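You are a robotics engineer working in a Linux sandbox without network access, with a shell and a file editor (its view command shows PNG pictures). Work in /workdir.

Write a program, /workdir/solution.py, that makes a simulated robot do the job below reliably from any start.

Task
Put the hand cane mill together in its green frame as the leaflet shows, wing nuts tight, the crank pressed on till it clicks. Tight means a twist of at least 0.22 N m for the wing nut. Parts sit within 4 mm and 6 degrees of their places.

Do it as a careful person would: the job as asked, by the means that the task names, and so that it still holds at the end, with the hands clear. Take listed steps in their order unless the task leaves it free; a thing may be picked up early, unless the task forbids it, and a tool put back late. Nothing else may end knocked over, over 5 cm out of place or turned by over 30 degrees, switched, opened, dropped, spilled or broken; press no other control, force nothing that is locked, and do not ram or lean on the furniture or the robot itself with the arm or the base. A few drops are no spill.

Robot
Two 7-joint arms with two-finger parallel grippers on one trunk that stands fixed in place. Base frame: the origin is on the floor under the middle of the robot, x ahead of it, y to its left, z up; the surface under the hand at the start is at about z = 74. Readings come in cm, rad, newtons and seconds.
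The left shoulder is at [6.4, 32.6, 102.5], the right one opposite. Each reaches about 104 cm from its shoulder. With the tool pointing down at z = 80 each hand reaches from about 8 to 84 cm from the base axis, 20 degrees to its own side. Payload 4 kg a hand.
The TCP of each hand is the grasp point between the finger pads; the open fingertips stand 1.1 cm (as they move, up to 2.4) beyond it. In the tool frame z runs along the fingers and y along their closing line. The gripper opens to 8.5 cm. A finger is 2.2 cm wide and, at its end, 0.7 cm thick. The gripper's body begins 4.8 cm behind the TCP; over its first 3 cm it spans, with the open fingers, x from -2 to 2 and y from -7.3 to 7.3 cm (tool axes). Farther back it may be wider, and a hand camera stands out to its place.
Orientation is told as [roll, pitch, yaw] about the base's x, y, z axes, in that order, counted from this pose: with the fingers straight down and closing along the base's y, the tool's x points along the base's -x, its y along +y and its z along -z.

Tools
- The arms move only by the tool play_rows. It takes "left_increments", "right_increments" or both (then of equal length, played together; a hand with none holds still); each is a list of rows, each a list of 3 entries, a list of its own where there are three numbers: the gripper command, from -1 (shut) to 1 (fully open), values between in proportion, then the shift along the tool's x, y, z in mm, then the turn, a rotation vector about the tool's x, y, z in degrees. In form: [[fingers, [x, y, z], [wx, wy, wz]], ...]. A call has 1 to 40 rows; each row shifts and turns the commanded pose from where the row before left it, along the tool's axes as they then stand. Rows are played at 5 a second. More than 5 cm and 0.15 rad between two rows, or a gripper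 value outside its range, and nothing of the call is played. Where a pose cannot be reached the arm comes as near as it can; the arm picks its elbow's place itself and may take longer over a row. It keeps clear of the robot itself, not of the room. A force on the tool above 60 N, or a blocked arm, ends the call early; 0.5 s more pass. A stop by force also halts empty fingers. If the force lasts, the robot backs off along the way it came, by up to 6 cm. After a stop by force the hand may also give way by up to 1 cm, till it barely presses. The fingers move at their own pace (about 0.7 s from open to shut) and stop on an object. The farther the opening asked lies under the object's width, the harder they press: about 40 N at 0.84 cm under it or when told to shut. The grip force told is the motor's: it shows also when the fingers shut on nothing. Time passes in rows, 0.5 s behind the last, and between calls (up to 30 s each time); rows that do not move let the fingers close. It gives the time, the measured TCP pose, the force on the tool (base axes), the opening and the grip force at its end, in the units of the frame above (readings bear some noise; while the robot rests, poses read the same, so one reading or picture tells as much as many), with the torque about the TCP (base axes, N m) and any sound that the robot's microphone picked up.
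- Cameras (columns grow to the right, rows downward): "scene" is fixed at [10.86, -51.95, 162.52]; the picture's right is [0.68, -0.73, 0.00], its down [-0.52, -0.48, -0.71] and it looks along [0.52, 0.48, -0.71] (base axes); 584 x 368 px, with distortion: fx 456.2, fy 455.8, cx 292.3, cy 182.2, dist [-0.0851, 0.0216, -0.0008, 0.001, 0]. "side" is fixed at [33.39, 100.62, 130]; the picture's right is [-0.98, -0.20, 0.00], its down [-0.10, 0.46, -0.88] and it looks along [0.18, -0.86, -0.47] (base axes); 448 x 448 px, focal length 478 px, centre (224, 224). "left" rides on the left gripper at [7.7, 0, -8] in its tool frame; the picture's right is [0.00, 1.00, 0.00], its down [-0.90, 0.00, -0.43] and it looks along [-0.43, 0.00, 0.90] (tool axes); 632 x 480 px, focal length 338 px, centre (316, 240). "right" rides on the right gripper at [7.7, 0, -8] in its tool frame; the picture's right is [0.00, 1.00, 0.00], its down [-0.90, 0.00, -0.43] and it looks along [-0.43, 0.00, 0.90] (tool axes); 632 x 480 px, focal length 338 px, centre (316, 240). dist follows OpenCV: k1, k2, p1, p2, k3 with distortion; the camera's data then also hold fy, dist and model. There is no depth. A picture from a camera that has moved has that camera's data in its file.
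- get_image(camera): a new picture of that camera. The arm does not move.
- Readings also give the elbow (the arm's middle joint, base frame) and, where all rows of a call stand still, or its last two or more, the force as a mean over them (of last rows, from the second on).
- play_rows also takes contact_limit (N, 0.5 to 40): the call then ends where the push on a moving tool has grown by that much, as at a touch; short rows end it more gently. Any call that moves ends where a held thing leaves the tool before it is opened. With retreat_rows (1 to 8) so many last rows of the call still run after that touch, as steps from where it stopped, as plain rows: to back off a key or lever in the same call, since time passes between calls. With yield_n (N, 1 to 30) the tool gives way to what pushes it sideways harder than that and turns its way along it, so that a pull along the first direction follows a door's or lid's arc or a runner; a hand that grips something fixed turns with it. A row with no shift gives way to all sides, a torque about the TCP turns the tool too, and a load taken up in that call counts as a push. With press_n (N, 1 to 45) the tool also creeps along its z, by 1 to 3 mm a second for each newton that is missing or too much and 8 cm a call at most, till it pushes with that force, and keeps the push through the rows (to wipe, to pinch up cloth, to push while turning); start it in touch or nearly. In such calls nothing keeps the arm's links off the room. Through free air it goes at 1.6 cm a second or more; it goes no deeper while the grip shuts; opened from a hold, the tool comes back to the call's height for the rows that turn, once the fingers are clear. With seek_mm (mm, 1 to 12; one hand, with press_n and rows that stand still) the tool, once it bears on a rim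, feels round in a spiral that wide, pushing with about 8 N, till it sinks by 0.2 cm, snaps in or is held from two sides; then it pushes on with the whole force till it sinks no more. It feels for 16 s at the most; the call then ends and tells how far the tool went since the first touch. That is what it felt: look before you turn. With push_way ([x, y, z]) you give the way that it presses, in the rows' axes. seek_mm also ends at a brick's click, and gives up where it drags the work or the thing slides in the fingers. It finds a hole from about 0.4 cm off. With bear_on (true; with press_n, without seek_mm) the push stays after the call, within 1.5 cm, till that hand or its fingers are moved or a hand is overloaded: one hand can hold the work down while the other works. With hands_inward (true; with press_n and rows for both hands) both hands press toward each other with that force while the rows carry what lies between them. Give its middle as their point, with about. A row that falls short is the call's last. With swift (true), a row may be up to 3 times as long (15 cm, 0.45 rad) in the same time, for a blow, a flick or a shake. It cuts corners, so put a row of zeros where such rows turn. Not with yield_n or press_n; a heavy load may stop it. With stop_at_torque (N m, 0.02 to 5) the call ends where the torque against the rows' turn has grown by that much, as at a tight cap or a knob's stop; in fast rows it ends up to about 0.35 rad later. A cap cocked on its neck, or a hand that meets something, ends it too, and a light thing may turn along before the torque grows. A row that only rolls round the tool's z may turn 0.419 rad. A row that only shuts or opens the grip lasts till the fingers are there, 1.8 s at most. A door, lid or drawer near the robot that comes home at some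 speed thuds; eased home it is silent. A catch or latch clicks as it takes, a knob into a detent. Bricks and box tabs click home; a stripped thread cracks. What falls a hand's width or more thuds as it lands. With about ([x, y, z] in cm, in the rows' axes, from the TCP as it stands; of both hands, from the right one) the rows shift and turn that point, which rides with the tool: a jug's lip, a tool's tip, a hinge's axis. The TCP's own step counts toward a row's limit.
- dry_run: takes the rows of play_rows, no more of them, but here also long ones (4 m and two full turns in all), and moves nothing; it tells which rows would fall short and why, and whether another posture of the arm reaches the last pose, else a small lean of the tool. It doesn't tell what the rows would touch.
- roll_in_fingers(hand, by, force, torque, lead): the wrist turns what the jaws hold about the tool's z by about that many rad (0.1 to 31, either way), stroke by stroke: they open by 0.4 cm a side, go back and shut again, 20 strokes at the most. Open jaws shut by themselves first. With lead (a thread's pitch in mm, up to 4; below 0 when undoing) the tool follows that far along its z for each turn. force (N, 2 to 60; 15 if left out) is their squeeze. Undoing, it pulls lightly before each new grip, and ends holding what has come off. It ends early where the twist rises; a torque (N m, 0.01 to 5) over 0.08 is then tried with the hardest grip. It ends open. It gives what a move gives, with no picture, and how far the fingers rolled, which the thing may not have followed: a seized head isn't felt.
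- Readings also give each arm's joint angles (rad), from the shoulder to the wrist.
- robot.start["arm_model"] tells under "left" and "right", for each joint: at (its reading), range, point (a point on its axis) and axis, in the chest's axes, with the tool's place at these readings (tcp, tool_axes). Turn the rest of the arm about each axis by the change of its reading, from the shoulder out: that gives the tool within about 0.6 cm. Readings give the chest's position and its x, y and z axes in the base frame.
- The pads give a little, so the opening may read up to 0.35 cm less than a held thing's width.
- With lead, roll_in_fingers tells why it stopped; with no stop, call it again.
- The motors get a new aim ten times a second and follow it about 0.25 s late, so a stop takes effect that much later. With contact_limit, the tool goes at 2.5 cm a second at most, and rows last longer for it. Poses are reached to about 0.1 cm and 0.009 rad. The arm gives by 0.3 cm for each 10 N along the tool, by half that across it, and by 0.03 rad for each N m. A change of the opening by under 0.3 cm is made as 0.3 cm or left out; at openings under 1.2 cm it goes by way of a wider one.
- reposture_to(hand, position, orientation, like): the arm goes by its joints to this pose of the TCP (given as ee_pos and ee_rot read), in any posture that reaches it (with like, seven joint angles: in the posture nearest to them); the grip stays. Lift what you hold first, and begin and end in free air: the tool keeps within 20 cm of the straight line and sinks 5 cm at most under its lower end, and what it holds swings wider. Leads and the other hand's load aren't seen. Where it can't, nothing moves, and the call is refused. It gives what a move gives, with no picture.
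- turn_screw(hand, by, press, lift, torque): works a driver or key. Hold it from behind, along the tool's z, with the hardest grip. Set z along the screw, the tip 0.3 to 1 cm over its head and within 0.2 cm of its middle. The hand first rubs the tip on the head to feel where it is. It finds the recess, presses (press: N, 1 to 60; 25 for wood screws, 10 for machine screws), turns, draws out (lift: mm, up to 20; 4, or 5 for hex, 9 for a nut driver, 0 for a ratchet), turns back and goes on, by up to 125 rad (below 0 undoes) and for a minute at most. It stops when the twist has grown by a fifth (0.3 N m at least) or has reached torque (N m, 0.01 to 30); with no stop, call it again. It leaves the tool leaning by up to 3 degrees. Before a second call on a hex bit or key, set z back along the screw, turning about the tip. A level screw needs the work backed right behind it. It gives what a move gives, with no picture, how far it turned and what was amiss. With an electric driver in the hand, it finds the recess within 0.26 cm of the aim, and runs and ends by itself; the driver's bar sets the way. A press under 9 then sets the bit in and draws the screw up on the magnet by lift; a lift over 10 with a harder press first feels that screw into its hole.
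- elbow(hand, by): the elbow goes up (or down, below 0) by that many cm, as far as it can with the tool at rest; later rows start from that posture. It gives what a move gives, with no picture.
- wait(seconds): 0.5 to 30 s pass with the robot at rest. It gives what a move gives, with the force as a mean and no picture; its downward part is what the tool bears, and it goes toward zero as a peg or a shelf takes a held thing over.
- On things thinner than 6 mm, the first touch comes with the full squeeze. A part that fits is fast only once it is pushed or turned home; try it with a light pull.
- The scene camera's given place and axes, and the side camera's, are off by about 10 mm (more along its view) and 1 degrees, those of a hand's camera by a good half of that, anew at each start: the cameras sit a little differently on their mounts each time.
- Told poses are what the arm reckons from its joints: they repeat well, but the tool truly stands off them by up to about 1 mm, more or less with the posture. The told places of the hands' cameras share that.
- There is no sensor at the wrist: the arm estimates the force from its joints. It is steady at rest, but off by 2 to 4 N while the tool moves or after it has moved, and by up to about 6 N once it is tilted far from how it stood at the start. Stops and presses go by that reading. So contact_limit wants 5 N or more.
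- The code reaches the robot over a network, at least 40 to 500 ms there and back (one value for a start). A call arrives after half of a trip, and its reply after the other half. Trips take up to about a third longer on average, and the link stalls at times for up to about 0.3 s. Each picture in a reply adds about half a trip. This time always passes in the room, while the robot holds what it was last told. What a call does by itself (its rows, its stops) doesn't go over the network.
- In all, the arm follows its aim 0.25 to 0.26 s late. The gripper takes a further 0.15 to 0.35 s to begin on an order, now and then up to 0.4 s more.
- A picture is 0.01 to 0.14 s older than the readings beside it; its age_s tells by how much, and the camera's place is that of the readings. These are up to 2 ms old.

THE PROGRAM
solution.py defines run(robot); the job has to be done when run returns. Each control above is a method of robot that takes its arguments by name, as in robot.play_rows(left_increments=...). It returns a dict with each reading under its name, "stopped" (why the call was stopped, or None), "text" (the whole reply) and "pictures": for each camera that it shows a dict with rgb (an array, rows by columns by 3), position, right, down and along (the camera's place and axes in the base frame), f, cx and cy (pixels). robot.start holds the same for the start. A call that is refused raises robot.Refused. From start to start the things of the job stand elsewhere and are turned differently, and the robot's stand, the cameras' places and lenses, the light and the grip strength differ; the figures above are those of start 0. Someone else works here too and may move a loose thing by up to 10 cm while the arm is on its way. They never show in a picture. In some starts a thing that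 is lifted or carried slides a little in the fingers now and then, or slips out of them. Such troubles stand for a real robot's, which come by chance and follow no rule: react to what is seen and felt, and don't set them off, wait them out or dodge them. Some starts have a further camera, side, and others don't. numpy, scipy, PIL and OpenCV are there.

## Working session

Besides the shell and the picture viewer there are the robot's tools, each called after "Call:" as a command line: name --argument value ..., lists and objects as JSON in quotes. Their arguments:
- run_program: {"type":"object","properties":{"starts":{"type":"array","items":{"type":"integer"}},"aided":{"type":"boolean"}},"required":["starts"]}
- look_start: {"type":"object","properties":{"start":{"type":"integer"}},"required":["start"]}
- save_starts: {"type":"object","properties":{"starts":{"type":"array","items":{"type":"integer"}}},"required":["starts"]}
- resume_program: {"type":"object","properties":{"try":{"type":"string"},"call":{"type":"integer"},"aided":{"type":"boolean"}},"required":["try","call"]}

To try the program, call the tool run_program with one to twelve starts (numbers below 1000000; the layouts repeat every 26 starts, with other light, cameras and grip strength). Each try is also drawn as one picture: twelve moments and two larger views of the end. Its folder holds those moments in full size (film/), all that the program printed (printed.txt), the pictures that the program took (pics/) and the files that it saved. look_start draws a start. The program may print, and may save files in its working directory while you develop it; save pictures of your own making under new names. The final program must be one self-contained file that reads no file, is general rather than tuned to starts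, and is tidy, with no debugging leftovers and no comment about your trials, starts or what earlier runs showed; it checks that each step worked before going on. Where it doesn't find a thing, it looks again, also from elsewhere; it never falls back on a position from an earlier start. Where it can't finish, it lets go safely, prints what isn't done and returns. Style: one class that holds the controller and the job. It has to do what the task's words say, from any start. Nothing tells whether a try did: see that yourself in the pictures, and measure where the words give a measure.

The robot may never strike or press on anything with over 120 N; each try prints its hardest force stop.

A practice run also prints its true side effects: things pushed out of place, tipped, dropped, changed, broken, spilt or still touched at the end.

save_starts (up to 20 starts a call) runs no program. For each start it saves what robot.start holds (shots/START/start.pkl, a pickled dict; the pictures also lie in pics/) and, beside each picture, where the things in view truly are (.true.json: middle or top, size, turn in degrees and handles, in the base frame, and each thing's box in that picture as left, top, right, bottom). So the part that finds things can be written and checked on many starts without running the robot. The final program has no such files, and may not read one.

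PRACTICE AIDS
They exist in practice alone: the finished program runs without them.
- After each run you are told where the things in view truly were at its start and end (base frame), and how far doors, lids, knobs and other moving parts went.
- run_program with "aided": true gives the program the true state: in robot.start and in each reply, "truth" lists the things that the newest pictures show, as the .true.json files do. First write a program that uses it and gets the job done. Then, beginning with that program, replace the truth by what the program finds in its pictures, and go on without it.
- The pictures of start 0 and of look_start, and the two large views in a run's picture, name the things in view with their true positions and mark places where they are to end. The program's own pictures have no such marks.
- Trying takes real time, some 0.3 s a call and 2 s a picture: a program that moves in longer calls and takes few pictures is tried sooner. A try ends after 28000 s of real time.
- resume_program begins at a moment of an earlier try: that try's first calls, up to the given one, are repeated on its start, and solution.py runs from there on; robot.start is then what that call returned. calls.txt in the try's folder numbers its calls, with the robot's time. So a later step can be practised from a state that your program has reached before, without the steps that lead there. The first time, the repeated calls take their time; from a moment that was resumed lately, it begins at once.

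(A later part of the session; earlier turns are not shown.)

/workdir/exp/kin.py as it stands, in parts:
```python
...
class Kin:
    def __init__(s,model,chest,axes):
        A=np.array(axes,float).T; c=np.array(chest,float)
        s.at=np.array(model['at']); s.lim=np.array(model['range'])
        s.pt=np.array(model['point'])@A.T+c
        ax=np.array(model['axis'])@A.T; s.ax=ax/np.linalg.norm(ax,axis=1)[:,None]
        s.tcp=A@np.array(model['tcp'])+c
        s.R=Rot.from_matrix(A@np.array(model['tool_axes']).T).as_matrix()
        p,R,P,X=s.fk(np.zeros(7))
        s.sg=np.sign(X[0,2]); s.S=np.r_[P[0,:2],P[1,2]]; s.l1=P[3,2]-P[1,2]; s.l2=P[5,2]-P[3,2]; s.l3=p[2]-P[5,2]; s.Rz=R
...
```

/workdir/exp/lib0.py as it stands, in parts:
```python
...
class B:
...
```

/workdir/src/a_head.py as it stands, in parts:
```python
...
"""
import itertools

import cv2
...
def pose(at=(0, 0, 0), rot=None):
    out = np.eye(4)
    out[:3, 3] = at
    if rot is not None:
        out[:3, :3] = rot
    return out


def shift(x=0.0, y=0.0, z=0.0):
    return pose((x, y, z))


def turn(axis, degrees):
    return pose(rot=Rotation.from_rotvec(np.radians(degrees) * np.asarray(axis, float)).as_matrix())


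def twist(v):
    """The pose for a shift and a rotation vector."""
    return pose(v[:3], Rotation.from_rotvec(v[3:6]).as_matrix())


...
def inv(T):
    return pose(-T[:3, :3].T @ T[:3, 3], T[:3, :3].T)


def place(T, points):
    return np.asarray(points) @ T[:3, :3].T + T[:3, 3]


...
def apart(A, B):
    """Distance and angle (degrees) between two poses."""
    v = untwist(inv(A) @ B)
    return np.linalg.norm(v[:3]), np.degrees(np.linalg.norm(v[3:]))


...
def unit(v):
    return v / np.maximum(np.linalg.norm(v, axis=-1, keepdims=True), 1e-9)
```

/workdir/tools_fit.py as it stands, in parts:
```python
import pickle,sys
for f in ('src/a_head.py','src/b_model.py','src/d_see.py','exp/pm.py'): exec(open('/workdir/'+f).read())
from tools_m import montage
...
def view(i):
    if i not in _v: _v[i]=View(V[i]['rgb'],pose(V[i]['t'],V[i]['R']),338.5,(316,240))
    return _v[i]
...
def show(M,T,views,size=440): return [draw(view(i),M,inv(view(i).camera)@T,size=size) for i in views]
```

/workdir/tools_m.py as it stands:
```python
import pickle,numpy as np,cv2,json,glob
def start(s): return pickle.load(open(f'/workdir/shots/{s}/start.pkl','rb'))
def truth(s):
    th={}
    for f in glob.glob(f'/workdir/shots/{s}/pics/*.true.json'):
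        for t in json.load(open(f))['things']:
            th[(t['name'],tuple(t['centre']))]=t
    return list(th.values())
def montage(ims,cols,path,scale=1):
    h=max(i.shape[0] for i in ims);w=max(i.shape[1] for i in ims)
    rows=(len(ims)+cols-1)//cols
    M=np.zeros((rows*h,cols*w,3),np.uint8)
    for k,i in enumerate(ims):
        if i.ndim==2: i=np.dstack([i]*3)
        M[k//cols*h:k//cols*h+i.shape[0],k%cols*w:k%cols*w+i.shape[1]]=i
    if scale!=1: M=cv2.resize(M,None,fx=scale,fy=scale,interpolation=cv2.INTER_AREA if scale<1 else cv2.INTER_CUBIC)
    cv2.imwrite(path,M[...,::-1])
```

View /workdir/tmp/a.png

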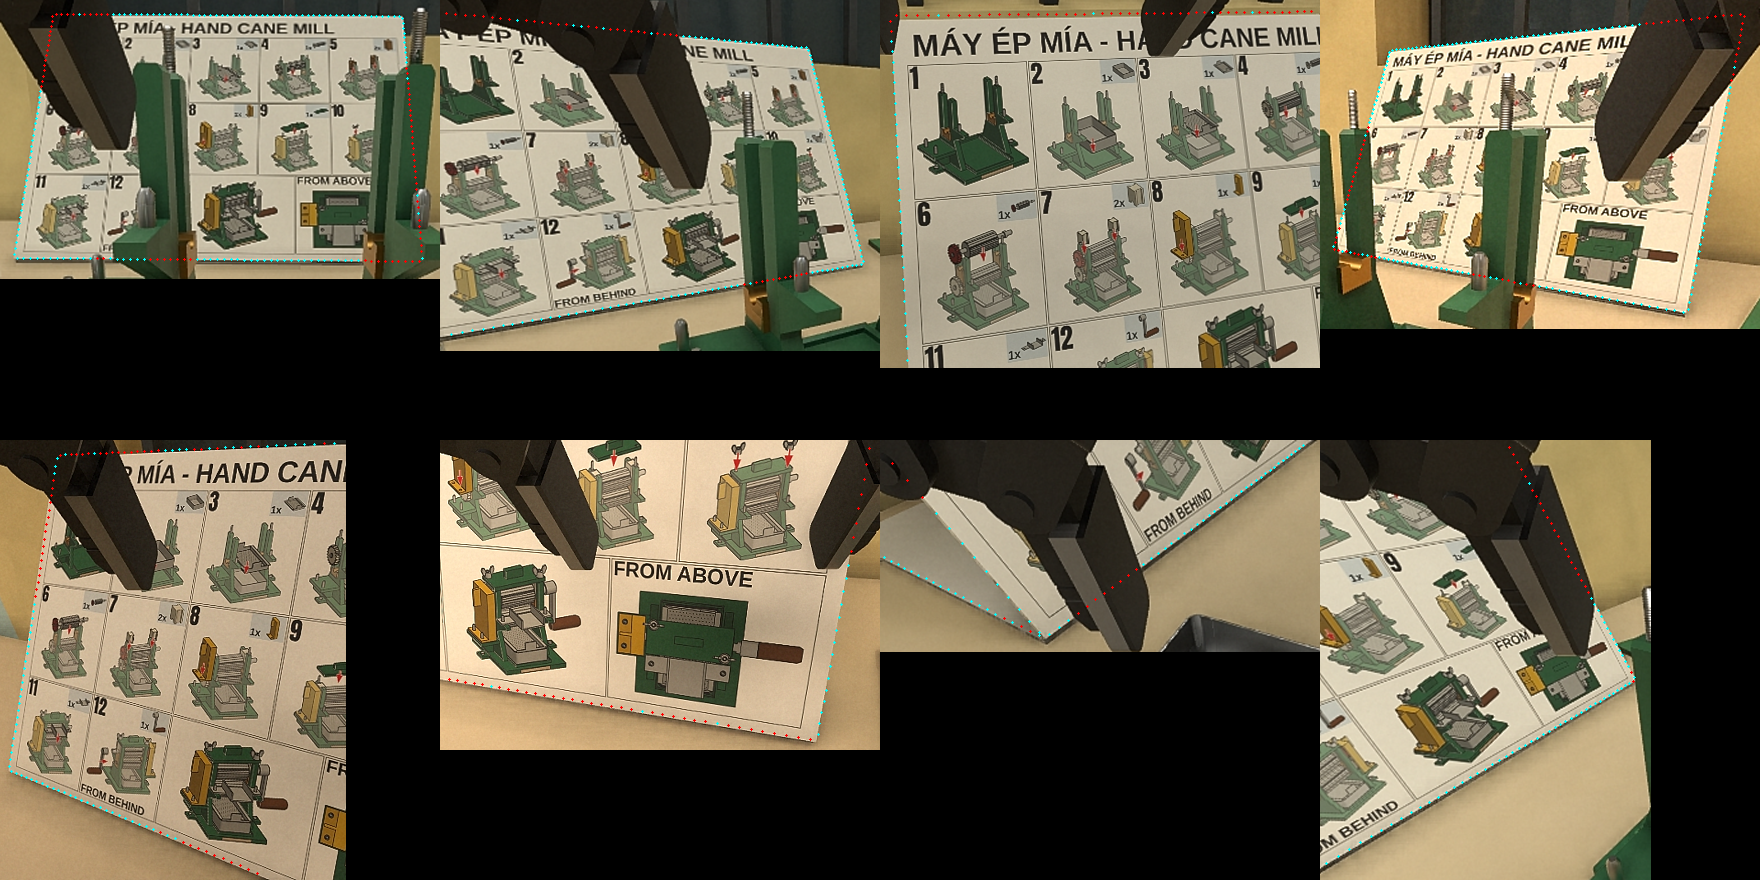

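View /workdir/tmp/b.png

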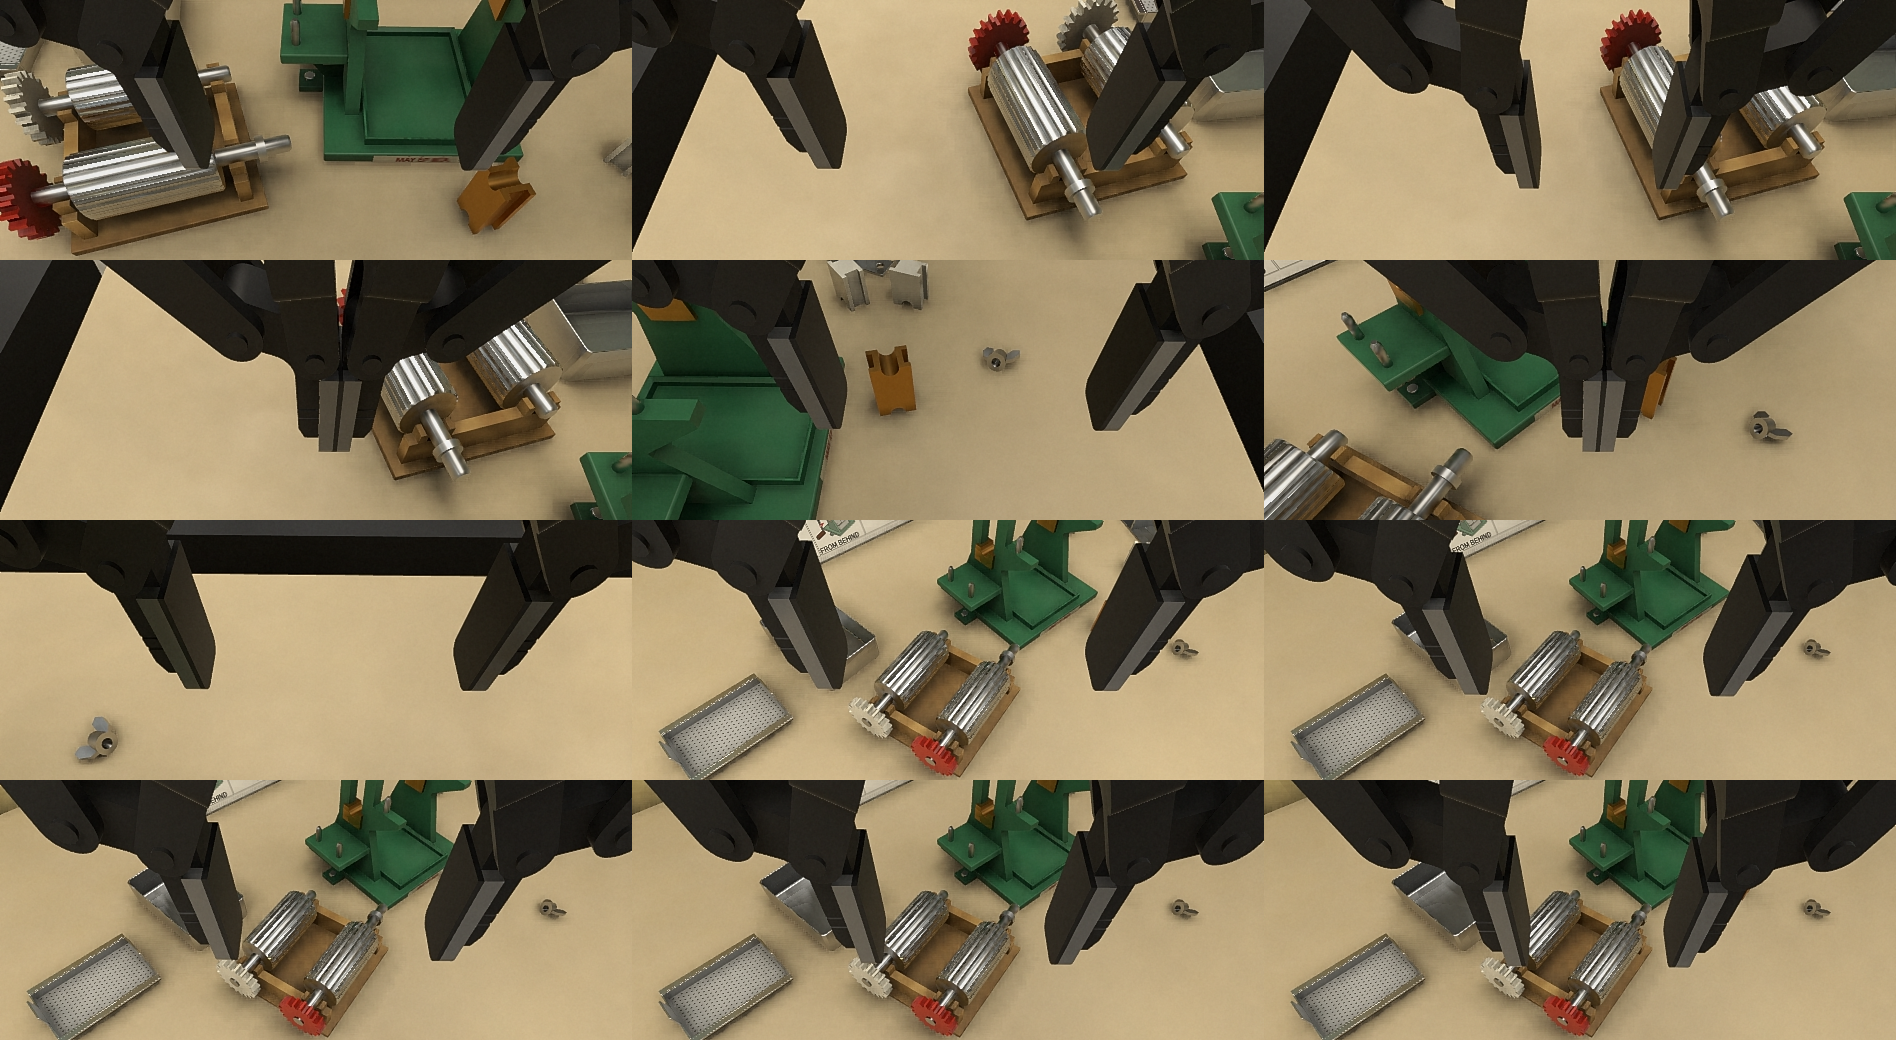

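```bash
cd /workdir; mkdir -p old; cp src/*.py old/; sed -i "s#'src/a_head.py','src/b_model.py','src/d_see.py'#'old/a_head.py','old/b_model.py','old/d_see.py'#" tools_fit.py
python - <<'E'
s=open('src/a_head.py').read()
s=s.replace("import itertools\n","import functools\nimport itertools\nfrom types import SimpleNamespace as Record\n")
open('src/a_head.py','w').write(s)
E
cat > src/b_model.py <<'E'


# ---------------------------------------------------------------- solids and their edges

def box(xs, ys, zs):
    return np.array(list(itertools.product(xs, ys, zs)), float)


def prism(axis, ends, outline):
    """A convex outline, given in the other two axes, drawn out along an axis (0, 1 or 2)."""
    return np.vstack([np.insert(np.array(outline, float), axis, end, axis=1) for end in ends])


def circle(axis, level, at, radius, sides=24):
    angles = (np.arange(sides) + 0.5) * 2 * np.pi / sides
    return prism(axis, [level], np.array(at) + radius * np.c_[np.cos(angles), np.sin(angles)])


def rod(axis, at, *stations, sides=24):
    """A round solid from its (level, radius) stations."""
    return np.vstack([circle(axis, level, at, radius, sides) for level, radius in stations])


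def both(axis, *solids):
    """The solids and their mirror images."""
    return [solid * np.where(np.arange(3) == axis, sign, 1) for solid in solids for sign in (1, -1)]


def make_model(solids, outlines=(), step=0.25):
    """A union of convex solids, with points along its edges and along outlines drawn on it."""
    planes, edges = [], []
    for solid in solids:
        hull = ConvexHull(solid)
        faces = hull.equations
        planes.append(faces[np.unique(faces.round(4) + 0.0, axis=0, return_index=True)[1]])
        for face, k in np.argwhere(hull.neighbors > np.arange(len(faces))[:, None]):
            normals = faces[[face, hull.neighbors[face, k]], :3]
            if normals[0] @ normals[1] < 0.9999:
                edges.append(np.r_[solid[np.delete(hull.simplices[face], k)], normals])
    for outline in outlines:
        edges += [np.r_[[a, b], np.zeros((2, 3))] for a, b in zip(outline, np.roll(outline, 1, axis=0))]
    corners, edges = np.vstack(solids), np.array(edges)
    model = Record(corners=corners, low=corners.min(0), high=corners.max(0),
                   planes=np.vstack(planes).astype(np.float32), starts=np.cumsum([0] + [len(p) for p in planes[:-1]]))
    model.middle = (model.low + model.high) / 2
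    model.radius = np.linalg.norm(corners - model.middle, axis=1).max()

    spans = edges[:, 1] - edges[:, 0]
    counts = np.ceil(np.linalg.norm(spans, axis=1) / step).astype(int)
    edge = np.repeat(np.arange(len(edges)), counts)
    steps, sides = (spans / counts[:, None])[edge], edges[edge, 2:]
    points = edges[edge, 0] + steps * np.concatenate([np.arange(n) + 0.5 for n in counts])[:, None]
    across = np.cross(unit(steps), sides[:, 0])
    filled = np.mean([distance(model, points + 0.02 * (np.cos(a) * sides[:, 0] + np.sin(a) * across)) < 1e-4
                      for a in (np.arange(12) + 0.5) * np.pi / 6], axis=0)
    smooth = (sides[:, 0] * sides[:, 1]).sum(1) > 0.85
    keep = ~sides.any((1, 2)) | np.where(smooth, filled < 0.6, (np.abs(filled - 0.5) > 0.05) & (filled < 0.9))
    model.points, model.steps, model.sides, model.smooth = points[keep], steps[keep], sides[keep], smooth[keep]
    probes = np.r_[corners, points[filled < 0.7]]
    model.probes = probes[np.unique(np.round(probes / (0.25, 0.25, 0.25)), axis=0, return_index=True)[1]]
    return model


def distance(model, points):
    """How far the points lie outside the model, at least; below zero inside."""
    heights = model.planes[:, :3] @ points.astype(np.float32).T + model.planes[:, 3:]
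    ends = np.r_[model.starts[1:], len(heights)]
    return np.min([heights[a:b].max(0) for a, b in zip(model.starts, ends)], axis=0)


def gap(a, A, b, B, enough=2.0):
    """The room between two models at the poses A and B, up to what is enough."""
    between_them = inv(B) @ A
    if np.linalg.norm(place(between_them, a.middle) - b.middle) > a.radius + b.radius + enough:
        return enough
    for one, other, T in ((a, b, between_them), (b, a, inv(between_them))):
        points = place(T, one.probes)
        points = points[((points > other.low - enough) & (points < other.high + enough)).all(1)]
        if len(points):
            enough = min(enough, float(distance(other, points).min()))
    return enough


def hides(model, points, eye, grow=-0.02):
    """Which points the model hides from the eye."""
    hidden = np.zeros(len(points), bool)
    near = np.linalg.norm(np.cross(unit(points - eye), model.middle - eye), axis=1) < model.radius + max(grow, 0)
    if near.any():
        at_point = points[near].astype(np.float32) @ model.planes[:, :3].T + (model.planes[:, 3] - np.float32(grow))
        drop = at_point - (model.planes[:, :3] @ eye + model.planes[:, 3] - grow).astype(np.float32)
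        crossing = at_point / np.where(np.abs(drop) < 1e-6, np.float32(1e-6), drop)
        enter = np.maximum.reduceat(np.where(drop > -1e-6, crossing, 0), model.starts, axis=1)
        leave = np.minimum.reduceat(np.where(drop > -1e-6, 1, crossing), model.starts, axis=1)
        hidden[near] = (np.maximum(enter, 0) < np.minimum(leave, 1)).any(1)
    return hidden


def visible(model, eye):
    """The edge points in sight of the eye, which is given in the model's axes."""
    facing = np.einsum("nij,nj->ni", model.sides, eye - model.points)
    seen = np.flatnonzero(np.where(model.smooth, facing[:, 0] * facing[:, 1] < 0, facing.max(1) >= 0))
    return seen[~hides(model, model.points[seen], eye)]
E
cat > src/c_shapes.py <<'E'


# ---------------------------------------------------------------- the shapes of the hand and of the mill

FULL_OPEN = 8.52
STUDS = ((1.9, 5.6), (-1.9, -5.6))


def fingertip(width):
    """How far the fingertips stand beyond the TCP at an opening."""
    return np.sqrt(5.75 ** 2 - (width / 2 - 0.57) ** 2) - 3.3


@functools.lru_cache(maxsize=None)
def hand_model(width):
    """The hand at an opening, in the tool's axes: as a whole, its pads alone, and all but its pads."""
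    def link(half, *joints):
        return np.vstack([rod(0, at, (-half, 0.6), (half, 0.6), sides=8) for at in joints])

    y, tip = width / 2, fingertip(width)
    swing = np.arctan2(tip + 3.3, y - 0.57) - np.arctan2(4.4, 3.7) - 0.119
    knuckle, heel = (3.06 + 3.17 * np.cos(swing), -8.35 + 3.17 * np.sin(swing)), (y + 2.55, tip - 5.1)
    pads = both(1, box((-1.1, 1.1), (y, y + 0.72), (tip - 3.75, tip)))
    rest = both(1, np.r_[box((-0.8, 0.8), (y + 0.7, y + 1.3), (tip - 0.6,)), link(1.3, (y + 0.8, tip - 4.45), heel)],
                link(1.95, (y + 0.8, tip - 4.45), (1.32, -7.75)), link(1.2, heel, knuckle, (3.06, -8.35)))
    rest += [np.r_[box((-2, 2), (-2, 2), (-4.8,)), box((-2, 2), (-3.8, 3.8), (-7.8,))],
             np.r_[box((-2, 2), (-3.8, 3.8), (-7.8,)), rod(2, (0, 0), (-10, 3.9), (-14, 3.9), sides=12)],
             box((6.3, 9.7), (-1.4, 1.4), (-11.5, -7.8)), prism(1, (-1, 1), [(3, -11.5), (3, -13), (8, -12), (7, -10)]),
             box((3, 8), (-4.6, 4.6), (-16.5, -13.8)), box((-5.6, -3), (-1.7, 1.7), (-11.8, -7.9)),
             rod(2, (0, 0), (-14, 4.6), (-22, 4.6), (-27, 6.5), (-36, 6.5), sides=8)]
    return Record(whole=make_model(pads + rest, step=0.5), pads=make_model(pads), rest=make_model(rest, step=0.5))


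def frame_model():
    cheek = (5.0, 6.2)
    post = np.r_[box((1.1, 2.7), cheek, (6.7, 16.1)), box((1.3, 2.7), (5.2, 6.0), (16.4,))]
    return make_model(
        [box((-9.2, 6.8), (-7.97, 7.97), (0, 0.9)), box((-8.2, -7.8), (-4.3, 4.3), (0.9, 1.43)),
         box((5.4, 5.8), (-4.3, 4.3), (0.9, 1.43)), box((-3.29, 3.29), (6.2, 11.39), (4.4, 5.02))]
        + both(1, box((-8.2, 5.8), (4.3, 4.7), (0.9, 1.43)), box((-1.2, 1.2), (7.97, 10.2), (0, 0.45)),
               prism(1, cheek, [(-5, 0.9), (5, 0.9), (2.7, 6.7), (-2.7, 6.7)]),
               prism(1, cheek, [(-2.7, 7.1), (-2.7, 9.9), (-6.8, 9.9), (-6.8, 9.3)]),
               rod(2, (-4.2, 5.6), (9.9, 0.35), (11.28, 0.35), (11.5, 0.19), sides=16),
               box((-0.62, 0.62), (4.55, 6.65), (6.7, 7.8)),
               *both(0, post, box((0.62, 1.5), (4.55, 6.65), (6.7, 8.41))))
        + both(0, rod(2, (1.9, 10.2), (5.02, 0.35), (6.69, 0.35), (6.91, 0.19), sides=16))
        + [rod(2, stud, (16.4, 0.29), (18.55, 0.29), sides=16) for stud in STUDS])


def pan_model():
    def corner(a, b):
        return [(a, 0), (a, b - 0.6), (a - 0.18, b - 0.18), (a - 0.6, b), (0, b)]

    outer, inner = corner(6.48, 4.18), corner(6.34, 4.04)
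    walls = [prism(2, (0, 3.12), outer[i:i + 2] + inner[i:i + 2]) for i in range(4)]
    return make_model(both(0, *both(1, *walls, prism(2, (0, 0.14), inner + [(0, 0)]))))


def strainer_model():
    return make_model([box((-5.88, 5.88), (-3.59, 3.59), (0, 0.12))]
                      + both(0, box((5.88, 6.03), (-3.59, 3.59), (0, 1.1)), box((5.88, 6.03), (-1.4, 1.4), (1.1, 2.7)))
                      + both(1, box((-6.03, 6.03), (3.59, 3.77), (0, 1.1)), box((-6.03, 6.03), (3.77, 4.43), (0.95, 1.1))))


def roller_model(long):
    collar = [rod(1, (0, 0), (-7.9, 0.87), (-7.3, 0.87))] if long else []
    return make_model([rod(1, (0, 0), (-4.41, 2.03), (4.41, 2.03)), rod(1, (0, 0), (7.21, 2.5), (8.21, 2.5)),
                       rod(1, (0, 0), (-9.5 if long else -6.79, 0.59), (8.42, 0.59), sides=16)] + collar)


def block_model(height, grooves):
    arc = np.linspace(0, np.pi, 7)
    xs, zs = 0.62 * np.cos(arc), 0.62 * np.sin(arc)
    tops = height - zs * (grooves - 1)
    slices = [prism(1, (-1.05, 1.05), [(xs[k], z[k]) for k in (i, i + 1) for z in (zs, tops)]) for i in range(6)]
    return make_model(slices + both(0, box((0.62, 1.06), (-1.05, 1.05), (0, height)),
                                    *both(1, box((1.06, 1.5), (0.655, 1.05), (0, height)))), step=0.15)


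def guard_model():
    return make_model([box((-3.09, 3.09), (-0.27, 0.03), (0, 11.04)), box((-2.81, 2.81), (-2.1, -0.27), (10.76, 11.04)),
                       box((-3.09, 3.09), (0.03, 2.17), (0, 0.43)), box((-0.21, 0.21), (0.03, 1.97), (7.2, 11.0))]
                      + both(0, box((2.81, 3.09), (-2.1, -0.27), (0, 11.04))),
                      both(0, circle(2, 0.43, (1.9, 1.19), 0.43, 16)))


def bridge_model():
    return make_model([box((-2.69, 2.69), (-6.6, 6.6), (0, 0.79)), box((-0.52, 0.52), (-2.12, 2.12), (0.79, 2.47))],
                      [circle(2, 0.79, stud, 0.39, 16) for stud in STUDS])


def chute_model():
    return make_model([box((0.3, 2.85), (-6.59, 6.59), (0, 0.16)), box((-2.81, 0.3), (-2.96, 2.96), (0, 0.16))]
                      + both(1, box((-2.81, 2.85), (2.75, 2.96), (0.16, 2.0))),
                      both(1, circle(2, 0.16, (1.58, 5.6), 0.45, 16)))


def nut_model():
    wing = prism(1, (-0.15, 0.15), [(0.7, 0.24), (1.3, 0.6), (1.7, 1.5), (1.5, 2.1), (0.9, 2.0), (0.5, 1.1)])
    return make_model([rod(2, (0, 0), (0, 0.85), (1.1, 0.64))] + both(0, wing),
                      [circle(2, 0, (0, 0), 0.42, 16), circle(2, 1.1, (0, 0), 0.34, 16)], step=0.12)


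def crank_model():
    return make_model([rod(1, (0, 0), (-2.4, 1.2), (0, 1.2)), box((0, 8.5), (-2.34, -1.75), (-0.66, 0.66)),
                       rod(1, (8.5, 0), (-8.6, 0.89), (-8.2, 1.17), (-2.0, 1.17), (-1.6, 0.89))],
                      [circle(1, 0, (0, 0), 0.76)])


def rest_model():
    """The wooden rest of the rollers; their axes lie at x = +-4.1, z = 3.53."""
    stops = [box((x - 0.21, x + 0.21), (5.1, 6.1), (2.9, 3.7)) for x in (3.05, 5.15)]
    return make_model([box((-6.8, 6.8), (-7, 7), (0, 0.5))] + both(1, box((-6, 6), (5.1, 6.1), (0.5, 2.9)), *both(0, *stops)))


def leaflet_model():
    return make_model([prism(1, (-21.07, 21.07), [(0, 0.4), (0, 0), (15.2, 26.6), (19, 0)])], step=0.7)
E
cat > src/d_see.py <<'E'


# ---------------------------------------------------------------- pictures

def make_view(rgb, focal, centre, **more):
    """A hand camera's picture with the strength and the direction of its edges."""
    level = cv2.GaussianBlur(np.log(rgb.astype(np.float32) + 40), (0, 0), 0.7)
    dx, dy = (cv2.Scharr(level, -1, *order, scale=1 / 32) for order in ((1, 0), (0, 1)))
    field = np.dstack([(dx * dx - dy * dy).mean(2), (2 * dx * dy).mean(2)])
    strength = np.linalg.norm(field, axis=2) ** 0.5
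    return Record(rgb=rgb, focal=focal, centre=np.array(centre) - 0.5, size=np.array(rgb.shape[1::-1]),
                  edges=field / (strength[..., None] + 1e-6),
                  floor=max(2.0 * float(np.percentile(strength, 35)), 0.005), **more)


def pixels_of(view, points):
    """Where points in the camera's axes show."""
    return points[..., :2] / np.maximum(points[..., 2:], 0.5) * view.focal + view.centre


def in_picture(view, points, border=3):
    pixels = pixels_of(view, points)
    return ((pixels > border) & (pixels < view.size - 1 - border)).all(-1) & (points[..., 2] > 1)


def edge_peaks(view, pixels, normals, reach, count=4):
    """Offsets and weights of the strongest edges that cross each normal within reach."""
    if not len(pixels):
        return np.zeros((2, 0, count))
    offsets = np.arange(-reach - 1, reach + 1.01, 0.5)
    grid = (pixels[:, None] + offsets[:, None] * normals[:, None]).astype(np.float32)
    along = np.c_[-normals[:, 1], normals[:, 0]].astype(np.float32)[:, None]
    field = sum(cv2.remap(view.edges, grid + k * along, None, cv2.INTER_CUBIC) for k in (-1, 0, 1)) / 3
    double = np.c_[normals[:, 0] ** 2 - normals[:, 1] ** 2, 2 * normals[:, 0] * normals[:, 1]]
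    profile = np.einsum("nsk,nk->ns", field, double)
    before, here, after = profile[:, :-2], profile[:, 1:-1], profile[:, 2:]
    aligned = here > 0.75 * np.linalg.norm(field, axis=2)[:, 1:-1]
    height = np.where((here > before) & (here >= after) & (here > view.floor) & aligned, here, 0)
    exact = offsets[1:-1] + 0.25 * (after - before) / np.maximum(2 * here - before - after, 1e-6)
    nearby = cv2.dilate(height, np.ones((1, 11)))
    weight = height / (height + 2.5 * view.floor) * (height / (nearby + 1e-6))
    best = np.argsort(-weight, axis=1)[:, :count]
    return np.take_along_axis(exact, best, 1).clip(-99, 99), np.take_along_axis(weight, best, 1)


def sight_of(view, model, T, blockers, reach):
    """The edges of a model at the pose T in the camera, paired with edges of the picture near them."""
    seen = visible(model, inv(T)[:3, 3])
    points = place(T, model.points[seen])
    keep = in_picture(view, points)
    for other, S, grow in blockers:
        back = inv(S)
        keep[keep] = ~hides(other, place(back, points[keep]), back[:3, 3], grow)
    seen, points = seen[keep], points[keep]
    start = pixels_of(view, points)
    steps = pixels_of(view, points + model.steps[seen] @ T[:3, :3].T) - start
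    normals = unit(np.c_[-steps[:, 1], steps[:, 0]])
    offsets, weights = edge_peaks(view, start, normals, reach)
    return Record(view=view, points=model.points[seen], start=start, normals=normals, offsets=offsets,
                  weights=weights, length=np.linalg.norm(steps, axis=1))


def misses(sight, points, spread):
    """Each point's distance from its edge, and how much it counts."""
    gaps = ((pixels_of(sight.view, points) - sight.start) * sight.normals).sum(1)[:, None] - sight.offsets
    likely = sight.weights * np.exp(-0.5 * (gaps / spread) ** 2)
    total = likely.sum(1)
    return (likely * gaps).sum(1) / (total + 1e-9), total / (total + 0.25)


def fit_edges(scene, sigmas, reaches=(10, 5, 3), start=None):
    """Finds the unknowns that lay the models' edges onto those of the pictures.

    scene(x) lists (view, model, its pose in the camera, blockers); sigmas tell how far from zero each
    unknown may be. Returns the unknowns, and for each entry the matched and the visible edge length.
    """
    sigmas = np.asarray(sigmas, float)
    x = np.zeros(len(sigmas)) if start is None else np.array(start, float)
    for reach in reaches:
        entries = scene(x)
        sights = [sight_of(*entry, reach) for entry in entries]
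        poses = np.array([entry[2] for entry in entries])
        rates = np.array([[entry[2] for entry in scene(x + 1e-5 * e)] for e in np.eye(len(x))])
        rates, origin = (rates - poses)[:, :, :3] / 1e-5, x
        for spread in np.geomspace(0.6 * reach, 0.22 * reach, 6):
            normal, pull = np.diag(sigmas ** -2), x / sigmas ** 2
            for k, sight in enumerate(sights):
                extended = np.c_[sight.points, np.ones(len(sight.points))]
                points = extended @ (poses[k, :3] + np.tensordot(x - origin, rates[:, k], 1)).T
                miss, trust = misses(sight, points, spread)
                flat = sight.normals * (sight.view.focal / points[:, 2:])
                slopes = np.c_[flat, -(flat * points[:, :2]).sum(1) / points[:, 2]]
                jacobian = (slopes[:, :, None] * extended[:, None]).reshape(-1, 12) @ rates[:, k].reshape(-1, 12).T
                weighted = jacobian.T * (trust * sight.length / (8 * max(spread, 0.7) ** 2))
                normal, pull = normal + weighted @ jacobian, pull + weighted @ miss
            x = x - 1.3 * np.linalg.solve(normal, pull)
    support = [(sight.length @ np.minimum(1.3 * misses(sight, place(entry[2], sight.points), 0.9)[1], 1),
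                sight.length.sum()) for sight, entry in zip(sights, scene(x))]
    return x, np.array(support)
E
cat > lab.py <<'E'
import pickle,sys,glob,time
for f in sorted(glob.glob('/workdir/src/[a-y]_*.py')): exec(compile(open(f).read(),f,'exec'))
from tools_m import montage
np.set_printoptions(precision=3,suppress=True,linewidth=170)
def overlay(view,model,T,blockers=(),k=1,im=None,col=None):
    s=sight_of(view,model,T,blockers,3)
    if im is None: im=cv2.resize(view.rgb,None,fx=k,fy=k,interpolation=cv2.INTER_CUBIC)
    m=misses(s,place(T,s.points),0.9)[1]
    for p,w in zip(s.start,m): cv2.circle(im,tuple(np.round((p+.5)*k-.5).astype(int)),1 if k>1 else 0,col or ((0,255,255) if w>.4 else (255,0,0)),-1)
    return im
def campose(p): return pose(p['position'],Rotation.from_matrix(np.array([p['right'],p['down'],p['along']]).T).as_matrix())
E
python - <<'E'
from lab import *
t=time.time();F=frame_model();print(time.time()-t,len(F.points),len(F.probes),len(F.planes))
t=time.time();H=hand_model(8.5);print(time.time()-t,len(H.whole.points),len(H.whole.probes),len(H.whole.planes))
t=time.time();print(gap(H.whole,shift(0,0,14)@turn(Y,180),F,np.eye(4)),time.time()-t)
he=np.load('tmp/he1.npy');print(he)
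MOUNT=pose((7.707,0,-7.94),np.array([(0,1,0),(-0.9028,0,-0.430),(-0.430,0,0.9028)]).T)
S=[s for s in pickle.load(open('runs/007_start1/shots.pkl','rb')) if s['cam']=='left' and s['tag']]
ims=[]
for s in S:
    v=make_view(s['rgb'],s['f'],(s['cx'],s['cy']));H=hand_model(s['w'])
    C=MOUNT@twist(he[:6])
    x,sup=fit_edges(lambda x:[(v,H.pads,inv(C)@twist(x),[(H.rest,inv(C),-.1)])],[.3]*3+[.002]*3,(6,4,3))
    print(s['w'],x[:3],np.degrees(x[3:]),sup)
    im=overlay(v,H.pads,inv(C),k=2); im=overlay(v,H.rest,inv(C),k=2,im=im,col=(255,255,0));ims.append(im[::-1,::-1][:420])
montage([ims[i] for i in (0,3,5,7,9,10)],2,'tmp/a.png',.75)
print(s['f'],s['cx'],s['cy'],s.keys())
E
```

```text
0.04467916488647461 4356 3144 316
0.03461456298828125 1825 1960 172
-0.23442769050598145 0.0008437633514404297
[ 0.695 -0.196 -0.253 -0.    -0.004 -0.006  0.158 -0.132  0.589  0.001  0.005  0.001]
8.49 [0. 0. 0.] [0. 0. 0.] [[0. 0.]]
7.69 [0. 0. 0.] [0. 0. 0.] [[0. 0.]]
6.79 [0. 0. 0.] [0. 0. 0.] [[0. 0.]]
6.01 [0. 0. 0.] [0. 0. 0.] [[0. 0.]]
5.08 [0. 0. 0.] [0. 0. 0.] [[0. 0.]]
4.28 [0. 0. 0.] [0. 0. 0.] [[0. 0.]]
3.41 [0. 0. 0.] [0. 0. 0.] [[0. 0.]]
2.6 [0. 0. 0.] [0. 0. 0.] [[0. 0.]]
1.67 [0. 0. 0.] [0. 0. 0.] [[0. 0.]]
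0.78 [0. 0. 0.] [0. 0. 0.] [[0. 0.]]
0.0 [0. 0. 0.] [0. 0. 0.] [[0. 0.]]
0.81 [0. 0. 0.] [0. 0. 0.] [[0. 0.]]
1.67 [0. 0. 0.] [0. 0. 0.] [[0. 0.]]
4.28 [0. 0. 0.] [0. 0. 0.] [[0. 0.]]
8.53 [0. 0. 0.] [0. 0. 0.] [[0. 0.]]
338.5 316.0 240.0 dict_keys(['position', 'right', 'down', 'along', 'f', 'cx', 'cy', 'age_s', 'rgb', 'tag', 'cam', 'pose', 'q', 'w'])
```

View /workdir/tmp/a.png

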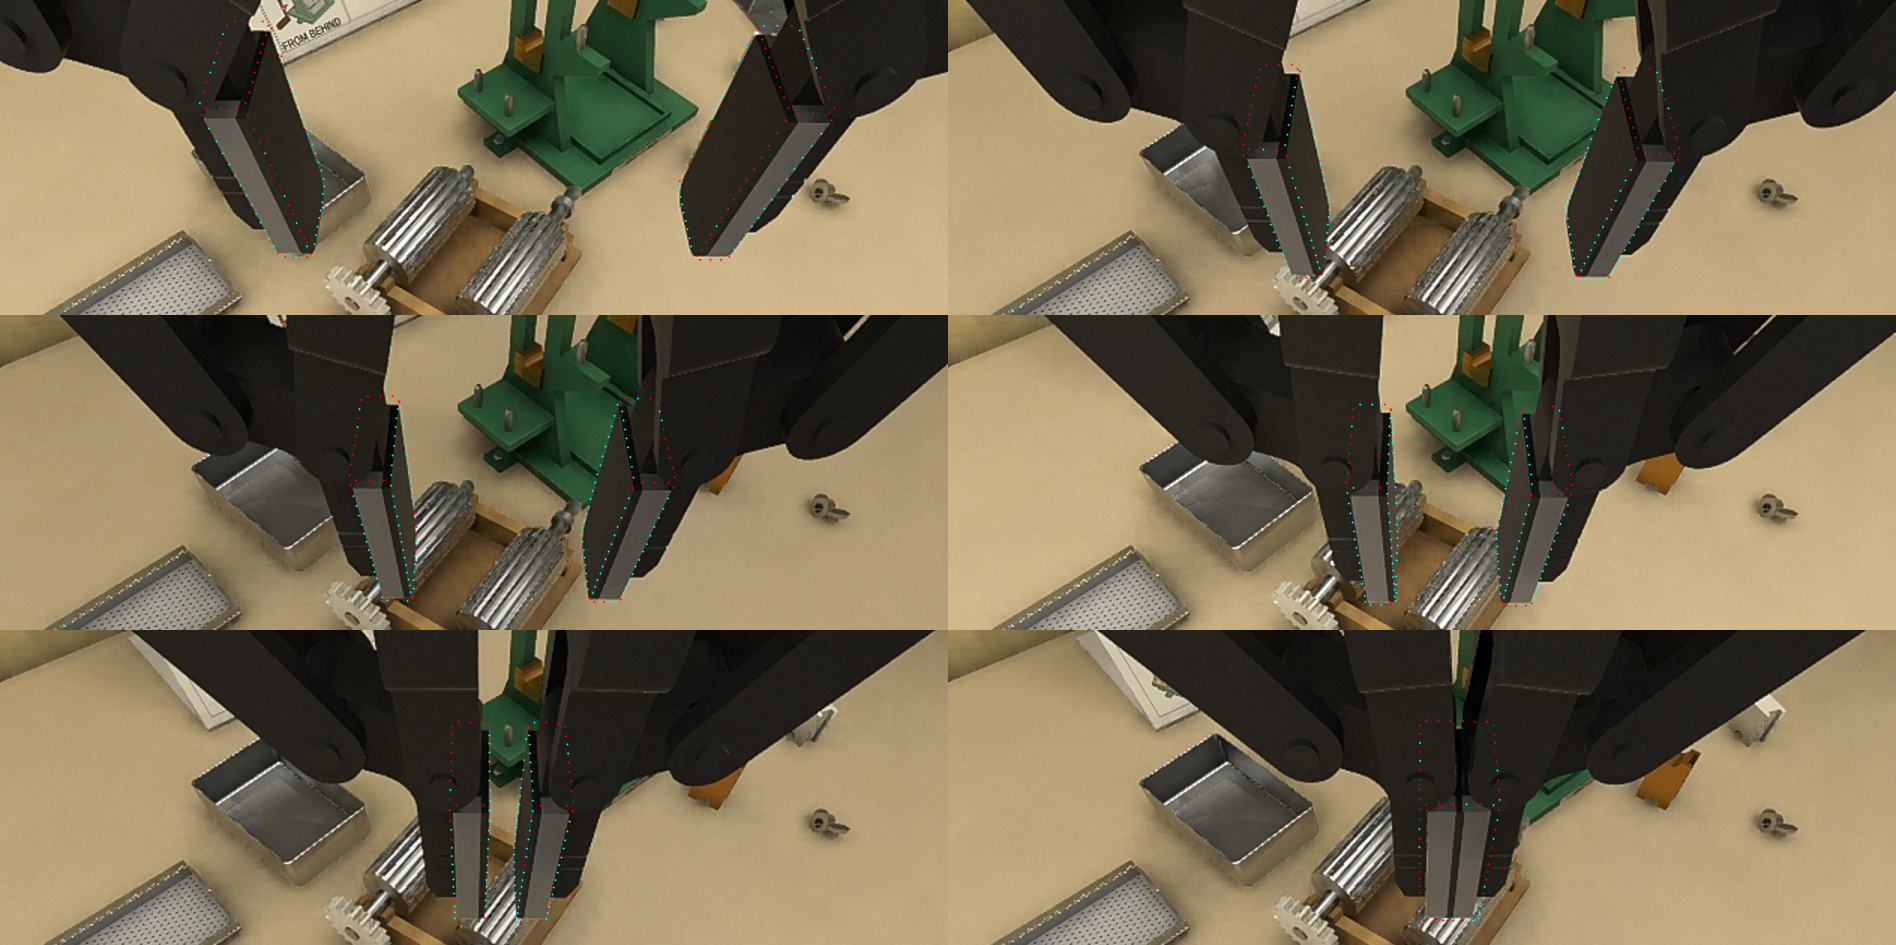

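```bash
cd /workdir; python - <<'E'
s=open('src/c_shapes.py').read()
a=s.index('@functools.lru_cache');b=s.index('def frame_model')
s=s[:a]+'''@functools.lru_cache(maxsize=64)
def hand_model(width):
    """The hand at an opening, in the tool's axes: as a whole, and its fingers alone."""
    def link(half, *joints):
        return np.vstack([rod(0, at, (-half, 0.6), (half, 0.6), sides=8) for at in joints])

    y, tip = width / 2, fingertip(width)
    swing = np.arctan2(tip + 3.3, y - 0.57) - 0.99
    knuckle, heel = (3.06 + 3.17 * np.cos(swing), -8.35 + 3.17 * np.sin(swing)), (y + 2.55, tip - 5.1)
    fingers = both(1, box((-1.1, 1.1), (y, y + 0.72), (tip - 3.75, tip)),
                   np.r_[box((-0.8, 0.8), (y + 0.7, y + 1.3), (tip - 0.6,)), link(1.3, (y + 0.8, tip - 4.45), heel)],
                   link(1.95, (y + 0.8, tip - 4.45), (1.32, -7.75)), link(1.2, heel, knuckle, (3.06, -8.35)))
    body = [np.r_[box((-2, 2), (-2, 2), (-4.8,)), box((-2, 2), (-3.8, 3.8), (-7.8,))],
            np.r_[box((-2, 2), (-3.8, 3.8), (-7.8,)), rod(2, (0, 0), (-10, 3.9), (-14, 3.9), sides=12)],
            box((6.3, 9.7), (-1.4, 1.4), (-11.5, -7.8)), prism(1, (-1, 1), [(3, -11.5), (3, -13), (8, -12), (7, -10)]),
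            box((3, 8), (-4.6, 4.6), (-16.5, -13.8)), box((-5.6, -3), (-1.7, 1.7), (-11.8, -7.9)),
            rod(2, (0, 0), (-14, 4.6), (-22, 4.6), (-27, 6.5), (-36, 6.5), sides=8)]
    return Record(whole=make_model(fingers + body, step=0.5), fingers=make_model(fingers, step=0.5))


'''+s[b:]
open('src/c_shapes.py','w').write(s)
E
cat > src/f_arm.py <<'E'


# ---------------------------------------------------------------- the arms

DOWN = turn(Y, 180)
MOUNT = pose((7.707, 0, -7.94)) @ turn(Y, -25.47) @ turn(Z, 90)
SWIVELS = np.radians(np.arange(-30, 76, 15))


def make_arm(name, joints, chest):
    """An arm's measures, taken from its model with all joints turned back to zero."""
    T, points, axes = chest, [], []
    for at, point, axis in zip(joints["at"], joints["point"], unit(np.array(joints["axis"]))):
        points.append(place(T, point))
        axes.append(T[:3, :3] @ axis)
        T = T @ pose(point) @ turn(axis, -np.degrees(at)) @ inv(pose(point))
    tool = T @ pose(joints["tcp"], Rotation.from_matrix(np.transpose(joints["tool_axes"])).as_matrix())
    upper, fore, hand = np.diff([points[1][2], points[3][2], points[5][2], tool[2, 3]])
    return Record(name=name, side=np.sign(axes[0][2]), shoulder=np.r_[points[0][:2], points[1][2]], upper=upper,
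                  fore=fore, hand=hand, upright=tool[:3, :3], limits=np.array(joints["range"]).T,
                  mount=MOUNT, opening=FULL_OPEN, held=None)


def bend(axes, way):
    """Turns axes about their z and then their y till z points along the way: both angles and the new axes."""
    x, y, z = np.moveaxis(np.einsum("...ji,...j->...i", axes, way), -1, 0)
    spin, lean = np.arctan2(y, x), np.arccos(z.clip(-1, 1))
    across = np.einsum("...ij,...j->...i", axes, np.stack([-np.sin(spin), np.cos(spin), 0 * x], -1))
    return spin, lean, np.stack([np.cross(across, way), across, way], -1)


def postures(arm, poses):
    """For each pose the joint angles at several places of the elbow and wrist, and how awkward each is."""
    poses = np.asarray(poses)[:, None]
    reach = poses[..., :3, 3] - arm.hand * poses[..., :3, 2] - arm.shoulder
    span, way = np.linalg.norm(reach, axis=-1, keepdims=True), unit(reach)
    along = ((arm.upper ** 2 - arm.fore ** 2 + span ** 2) / (2 * span)).clip(-arm.upper, arm.upper)
    up = unit(Z - way * way[..., 2:])
    outward = np.cos(SWIVELS)[:, None] * up - arm.side * np.sin(SWIVELS)[:, None] * np.cross(way, up)
    elbow = along * way + np.sqrt(arm.upper ** 2 - along ** 2) * outward
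    q1, q2, axes = bend(np.eye(3), unit(elbow))
    q3, q4, axes = bend(axes, unit(reach - elbow))
    q5, q6, axes = bend(axes, poses[..., :3, 2] + 0 * elbow)
    rolled = np.swapaxes(axes, -1, -2) @ poses[..., :3, :3] @ arm.upright.T
    q7 = np.arctan2(rolled[..., 1, 0], rolled[..., 0, 0])
    angles = np.concatenate([np.stack([q1, q2, -q3, q4, -q5, q6, -q7], -1),
                             np.stack([q1, q2, -q3, q4, np.pi - q5, -q6, np.pi - q7], -1)], 1)
    angles = (angles * np.resize((arm.side, 1), 7) + np.pi) % (2 * np.pi) - np.pi
    margin = np.minimum(angles - arm.limits[0], arm.limits[1] - angles).min(-1)
    stretch = span[..., 0] - arm.upper - arm.fore
    cost = (4 * (0.3 - margin).clip(0) + 3 * (0.45 - np.abs(angles[..., 5])).clip(0) + 0.2 * (stretch + 5).clip(0)
            + 0.5 * np.abs(np.tile(SWIVELS, 2) - 0.2) + 0.2 * np.abs(angles[..., 4]))
    return angles, np.where((margin < 0.05) | (stretch > -1.0), np.inf, cost)


def posture_for(arm, poses, near):
    """The best joint angles at the first pose from which the arm can go on through the others."""
    angles, cost = postures(arm, poses)
    cost = cost.max(0) + 0.15 * np.abs(angles[0] - near).sum(1)
    cost += 5 * (np.abs(np.diff(angles, axis=0)) > 3).any((0, 2))
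    return angles[0, cost.argmin()] if np.isfinite(cost.min()) else None


def reaches(arm, poses):
    return np.isfinite(postures(arm, poses)[1].min(1))


def leaning(lean, toward, roll):
    """A tool that leans from the vertical toward an azimuth; at roll 0 its camera is on that side."""
    return turn(Z, toward) @ turn(Y, 180 - lean) @ turn(Z, 180 + roll)


def sweep(A, B, winding=0):
    """Poses from A to B, short steps apart, with so many further whole turns about the tool's z."""
    axis = np.cross(A[:3, 2], B[:3, 2])
    swing = np.degrees(np.arctan2(np.linalg.norm(axis), A[:3, 2] @ B[:3, 2]))
    left = inv(turn(unit(axis), swing) @ A) @ B
    roll = np.degrees(np.arctan2(left[1, 0], left[0, 0])) + 360 * winding
    count = int(max(apart(A, B)[0] / 3.5, np.hypot(swing, roll) / 7.5)) + 1
    return [pose(A[:3, 3] + share * (B - A)[:3, 3], (turn(unit(axis), share * swing) @ A @ turn(Z, share * roll))[:3, :3])
            for share in np.arange(1, count + 1) / count]
E
python - <<'E'
from lab import *
st=pickle.load(open('shots/0/start.pkl','rb'))
chest=pose(st['chest position'],np.transpose(st['chest axes']))
print(MOUNT)
for h in ('left','right'):
    a=make_arm(h,st['arm_model'][h],chest);print(a.side,a.shoulder,a.upper,a.fore,a.hand,a.limits)
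    T=pose(st[h+'_ee_pos'],Rotation.from_euler('xyz',st[h+'_ee_rot']).as_matrix())@DOWN
    Q,c=postures(a,[T]);print(st[h+'_joint angles'],st[h+'_elbow']);print(np.c_[Q[0],c[0]])
    print((T@MOUNT),campose(st['pictures'][h]))
t=time.time();postures(a,[T]*1000);print(time.time()-t)
print(leaning(25,0,0),leaning(25,0,0)@MOUNT)
E
```

```text
[[ 0.    -0.903 -0.43   7.707]
 [ 1.     0.     0.     0.   ]
 [ 0.    -0.43   0.903 -7.94 ]
 [ 0.     0.     0.     1.   ]]
-1.0 [  5.987  33.002 102.46 ] 42.07495127232285 31.44050034606491 30.950005156230702 [[-3.054 -2.199 -3.054  0.035 -3.054 -2.042 -3.054]
 [ 3.054  2.199  3.054  2.531  3.054  2.042  3.054]]
[2.354, -0.808, 1.363, 1.56, 0.799, 1.726, 2.218] [27.91, 53.51, 131.99]
[[-0.699  0.418 -1.202  1.534  0.392  1.456  2.621  0.44 ]
 [-0.451  0.29  -0.756  1.534  0.201  1.396  2.82   0.533]
 [ 0.111  0.231  0.     1.534  0.     1.375  3.028    inf]
 [ 0.673  0.29   0.756  1.534 -0.201  1.395 -3.047    inf]
 [ 0.921  0.418  1.202  1.534 -0.392  1.456 -2.848  0.614]
 [ 0.995  0.568  1.479  1.534 -0.566  1.551 -2.665  0.406]
 [ 0.991  0.721  1.689  1.534 -0.721  1.675 -2.5    0.568]
 [ 0.947  0.872  1.87   1.534 -0.858  1.821 -2.353  1.041]
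 [-0.699  0.418 -1.202  1.534 -2.75  -1.456 -0.521  0.912]
 [-0.451  0.29  -0.756  1.534 -2.941 -1.396 -0.322  1.564]
 [ 0.111  0.231  0.     1.534 -3.141 -1.375 -0.113    inf]
 [ 0.673  0.29   0.756  1.534  2.941 -1.395  0.095  1.366]
 [ 0.921  0.418  1.202  1.534  2.75  -1.456  0.294  0.712]
 [ 0.995  0.568  1.479  1.534  2.575 -1.551  0.477  0.808]
 [ 0.991  0.721  1.689  1.534  2.42  -1.675  0.641  0.908]
 [ 0.947  0.872  1.87   1.534  2.284 -1.821  0.788  1.327]]
[[ -0.002   0.902   0.432  38.547]
 [  1.      0.002   0.001  28.505]
 [ -0.      0.432  -0.902 114.335]
 [  0.      0.      0.      1.   ]] [[ -0.001   0.902   0.432  38.58 ]
 [  1.      0.002  -0.001  28.5  ]
 [ -0.002   0.432  -0.902 114.38 ]
 [  0.      0.      0.      1.   ]]
1.0 [  6.013 -32.998 102.46 ] 42.076202982997145 31.437518215972062 30.950073093847266 [[-3.054 -2.199 -3.054  0.035 -3.054 -2.042 -3.054]
 [ 3.054  2.199  3.054  2.531  3.054  2.042  3.054]]
[0.623, 0.133, 0.0, 1.337, 0.002, 1.676, 2.52] [10.8, -30.21, 144.21]
[[-0.329  0.328 -1.386  1.335  0.328  1.737  2.153  0.427]
 [-0.126  0.2   -0.967  1.335  0.168  1.692  2.333  0.264]
 [ 0.627  0.132 -0.     1.335  0.002  1.676  2.518  0.1  ]
 [ 1.38   0.2    0.967  1.335 -0.163  1.691  2.702  0.064]
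 [ 1.582  0.328  1.386  1.335 -0.324  1.735  2.883  0.74 ]
 [ 1.605  0.465  1.63   1.335 -0.476  1.807  3.056    inf]
 [ 1.564  0.601  1.817  1.335 -0.616  1.903 -3.064    inf]
 [ 1.492  0.731  1.983  1.335 -0.743  2.019 -2.909    inf]
 [-0.329  0.328 -1.386  1.335 -2.813 -1.737 -0.989  1.16 ]
 [-0.126  0.2   -0.967  1.335 -2.974 -1.692 -0.809  1.703]
 [ 0.627  0.132 -0.     1.335 -3.139 -1.676 -0.624    inf]
 [ 1.38   0.2    0.967  1.335  2.978 -1.691 -0.439  1.523]
 [ 1.582  0.328  1.386  1.335  2.818 -1.735 -0.259  0.979]
 [ 1.605  0.465  1.63   1.335  2.666 -1.807 -0.086  1.087]
 [ 1.564  0.601  1.817  1.335  2.526 -1.903  0.078  1.573]
 [ 1.492  0.731  1.983  1.335  2.398 -2.019  0.233    inf]]
[[ -0.002   0.903   0.43   28.113]
 [  1.      0.003  -0.002 -11.502]
 [ -0.003   0.43   -0.903 124.41 ]
 [  0.      0.      0.      1.   ]] [[ -0.001   0.902   0.431  28.07 ]
 [  1.      0.003  -0.003 -11.49 ]
 [ -0.004   0.431  -0.902 124.37 ]
 [  0.      0.      0.      1.   ]]
0.00786137580871582
[[ 0.906  0.     0.423  0.   ]
 [ 0.    -1.     0.     0.   ]
 [ 0.423  0.    -0.906  0.   ]
 [ 0.     0.     0.     1.   ]] [[ 0.    -1.    -0.008  3.629]
 [-1.    -0.    -0.     0.   ]
 [ 0.     0.008 -1.    10.453]
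 [ 0.     0.     0.     1.   ]]
```

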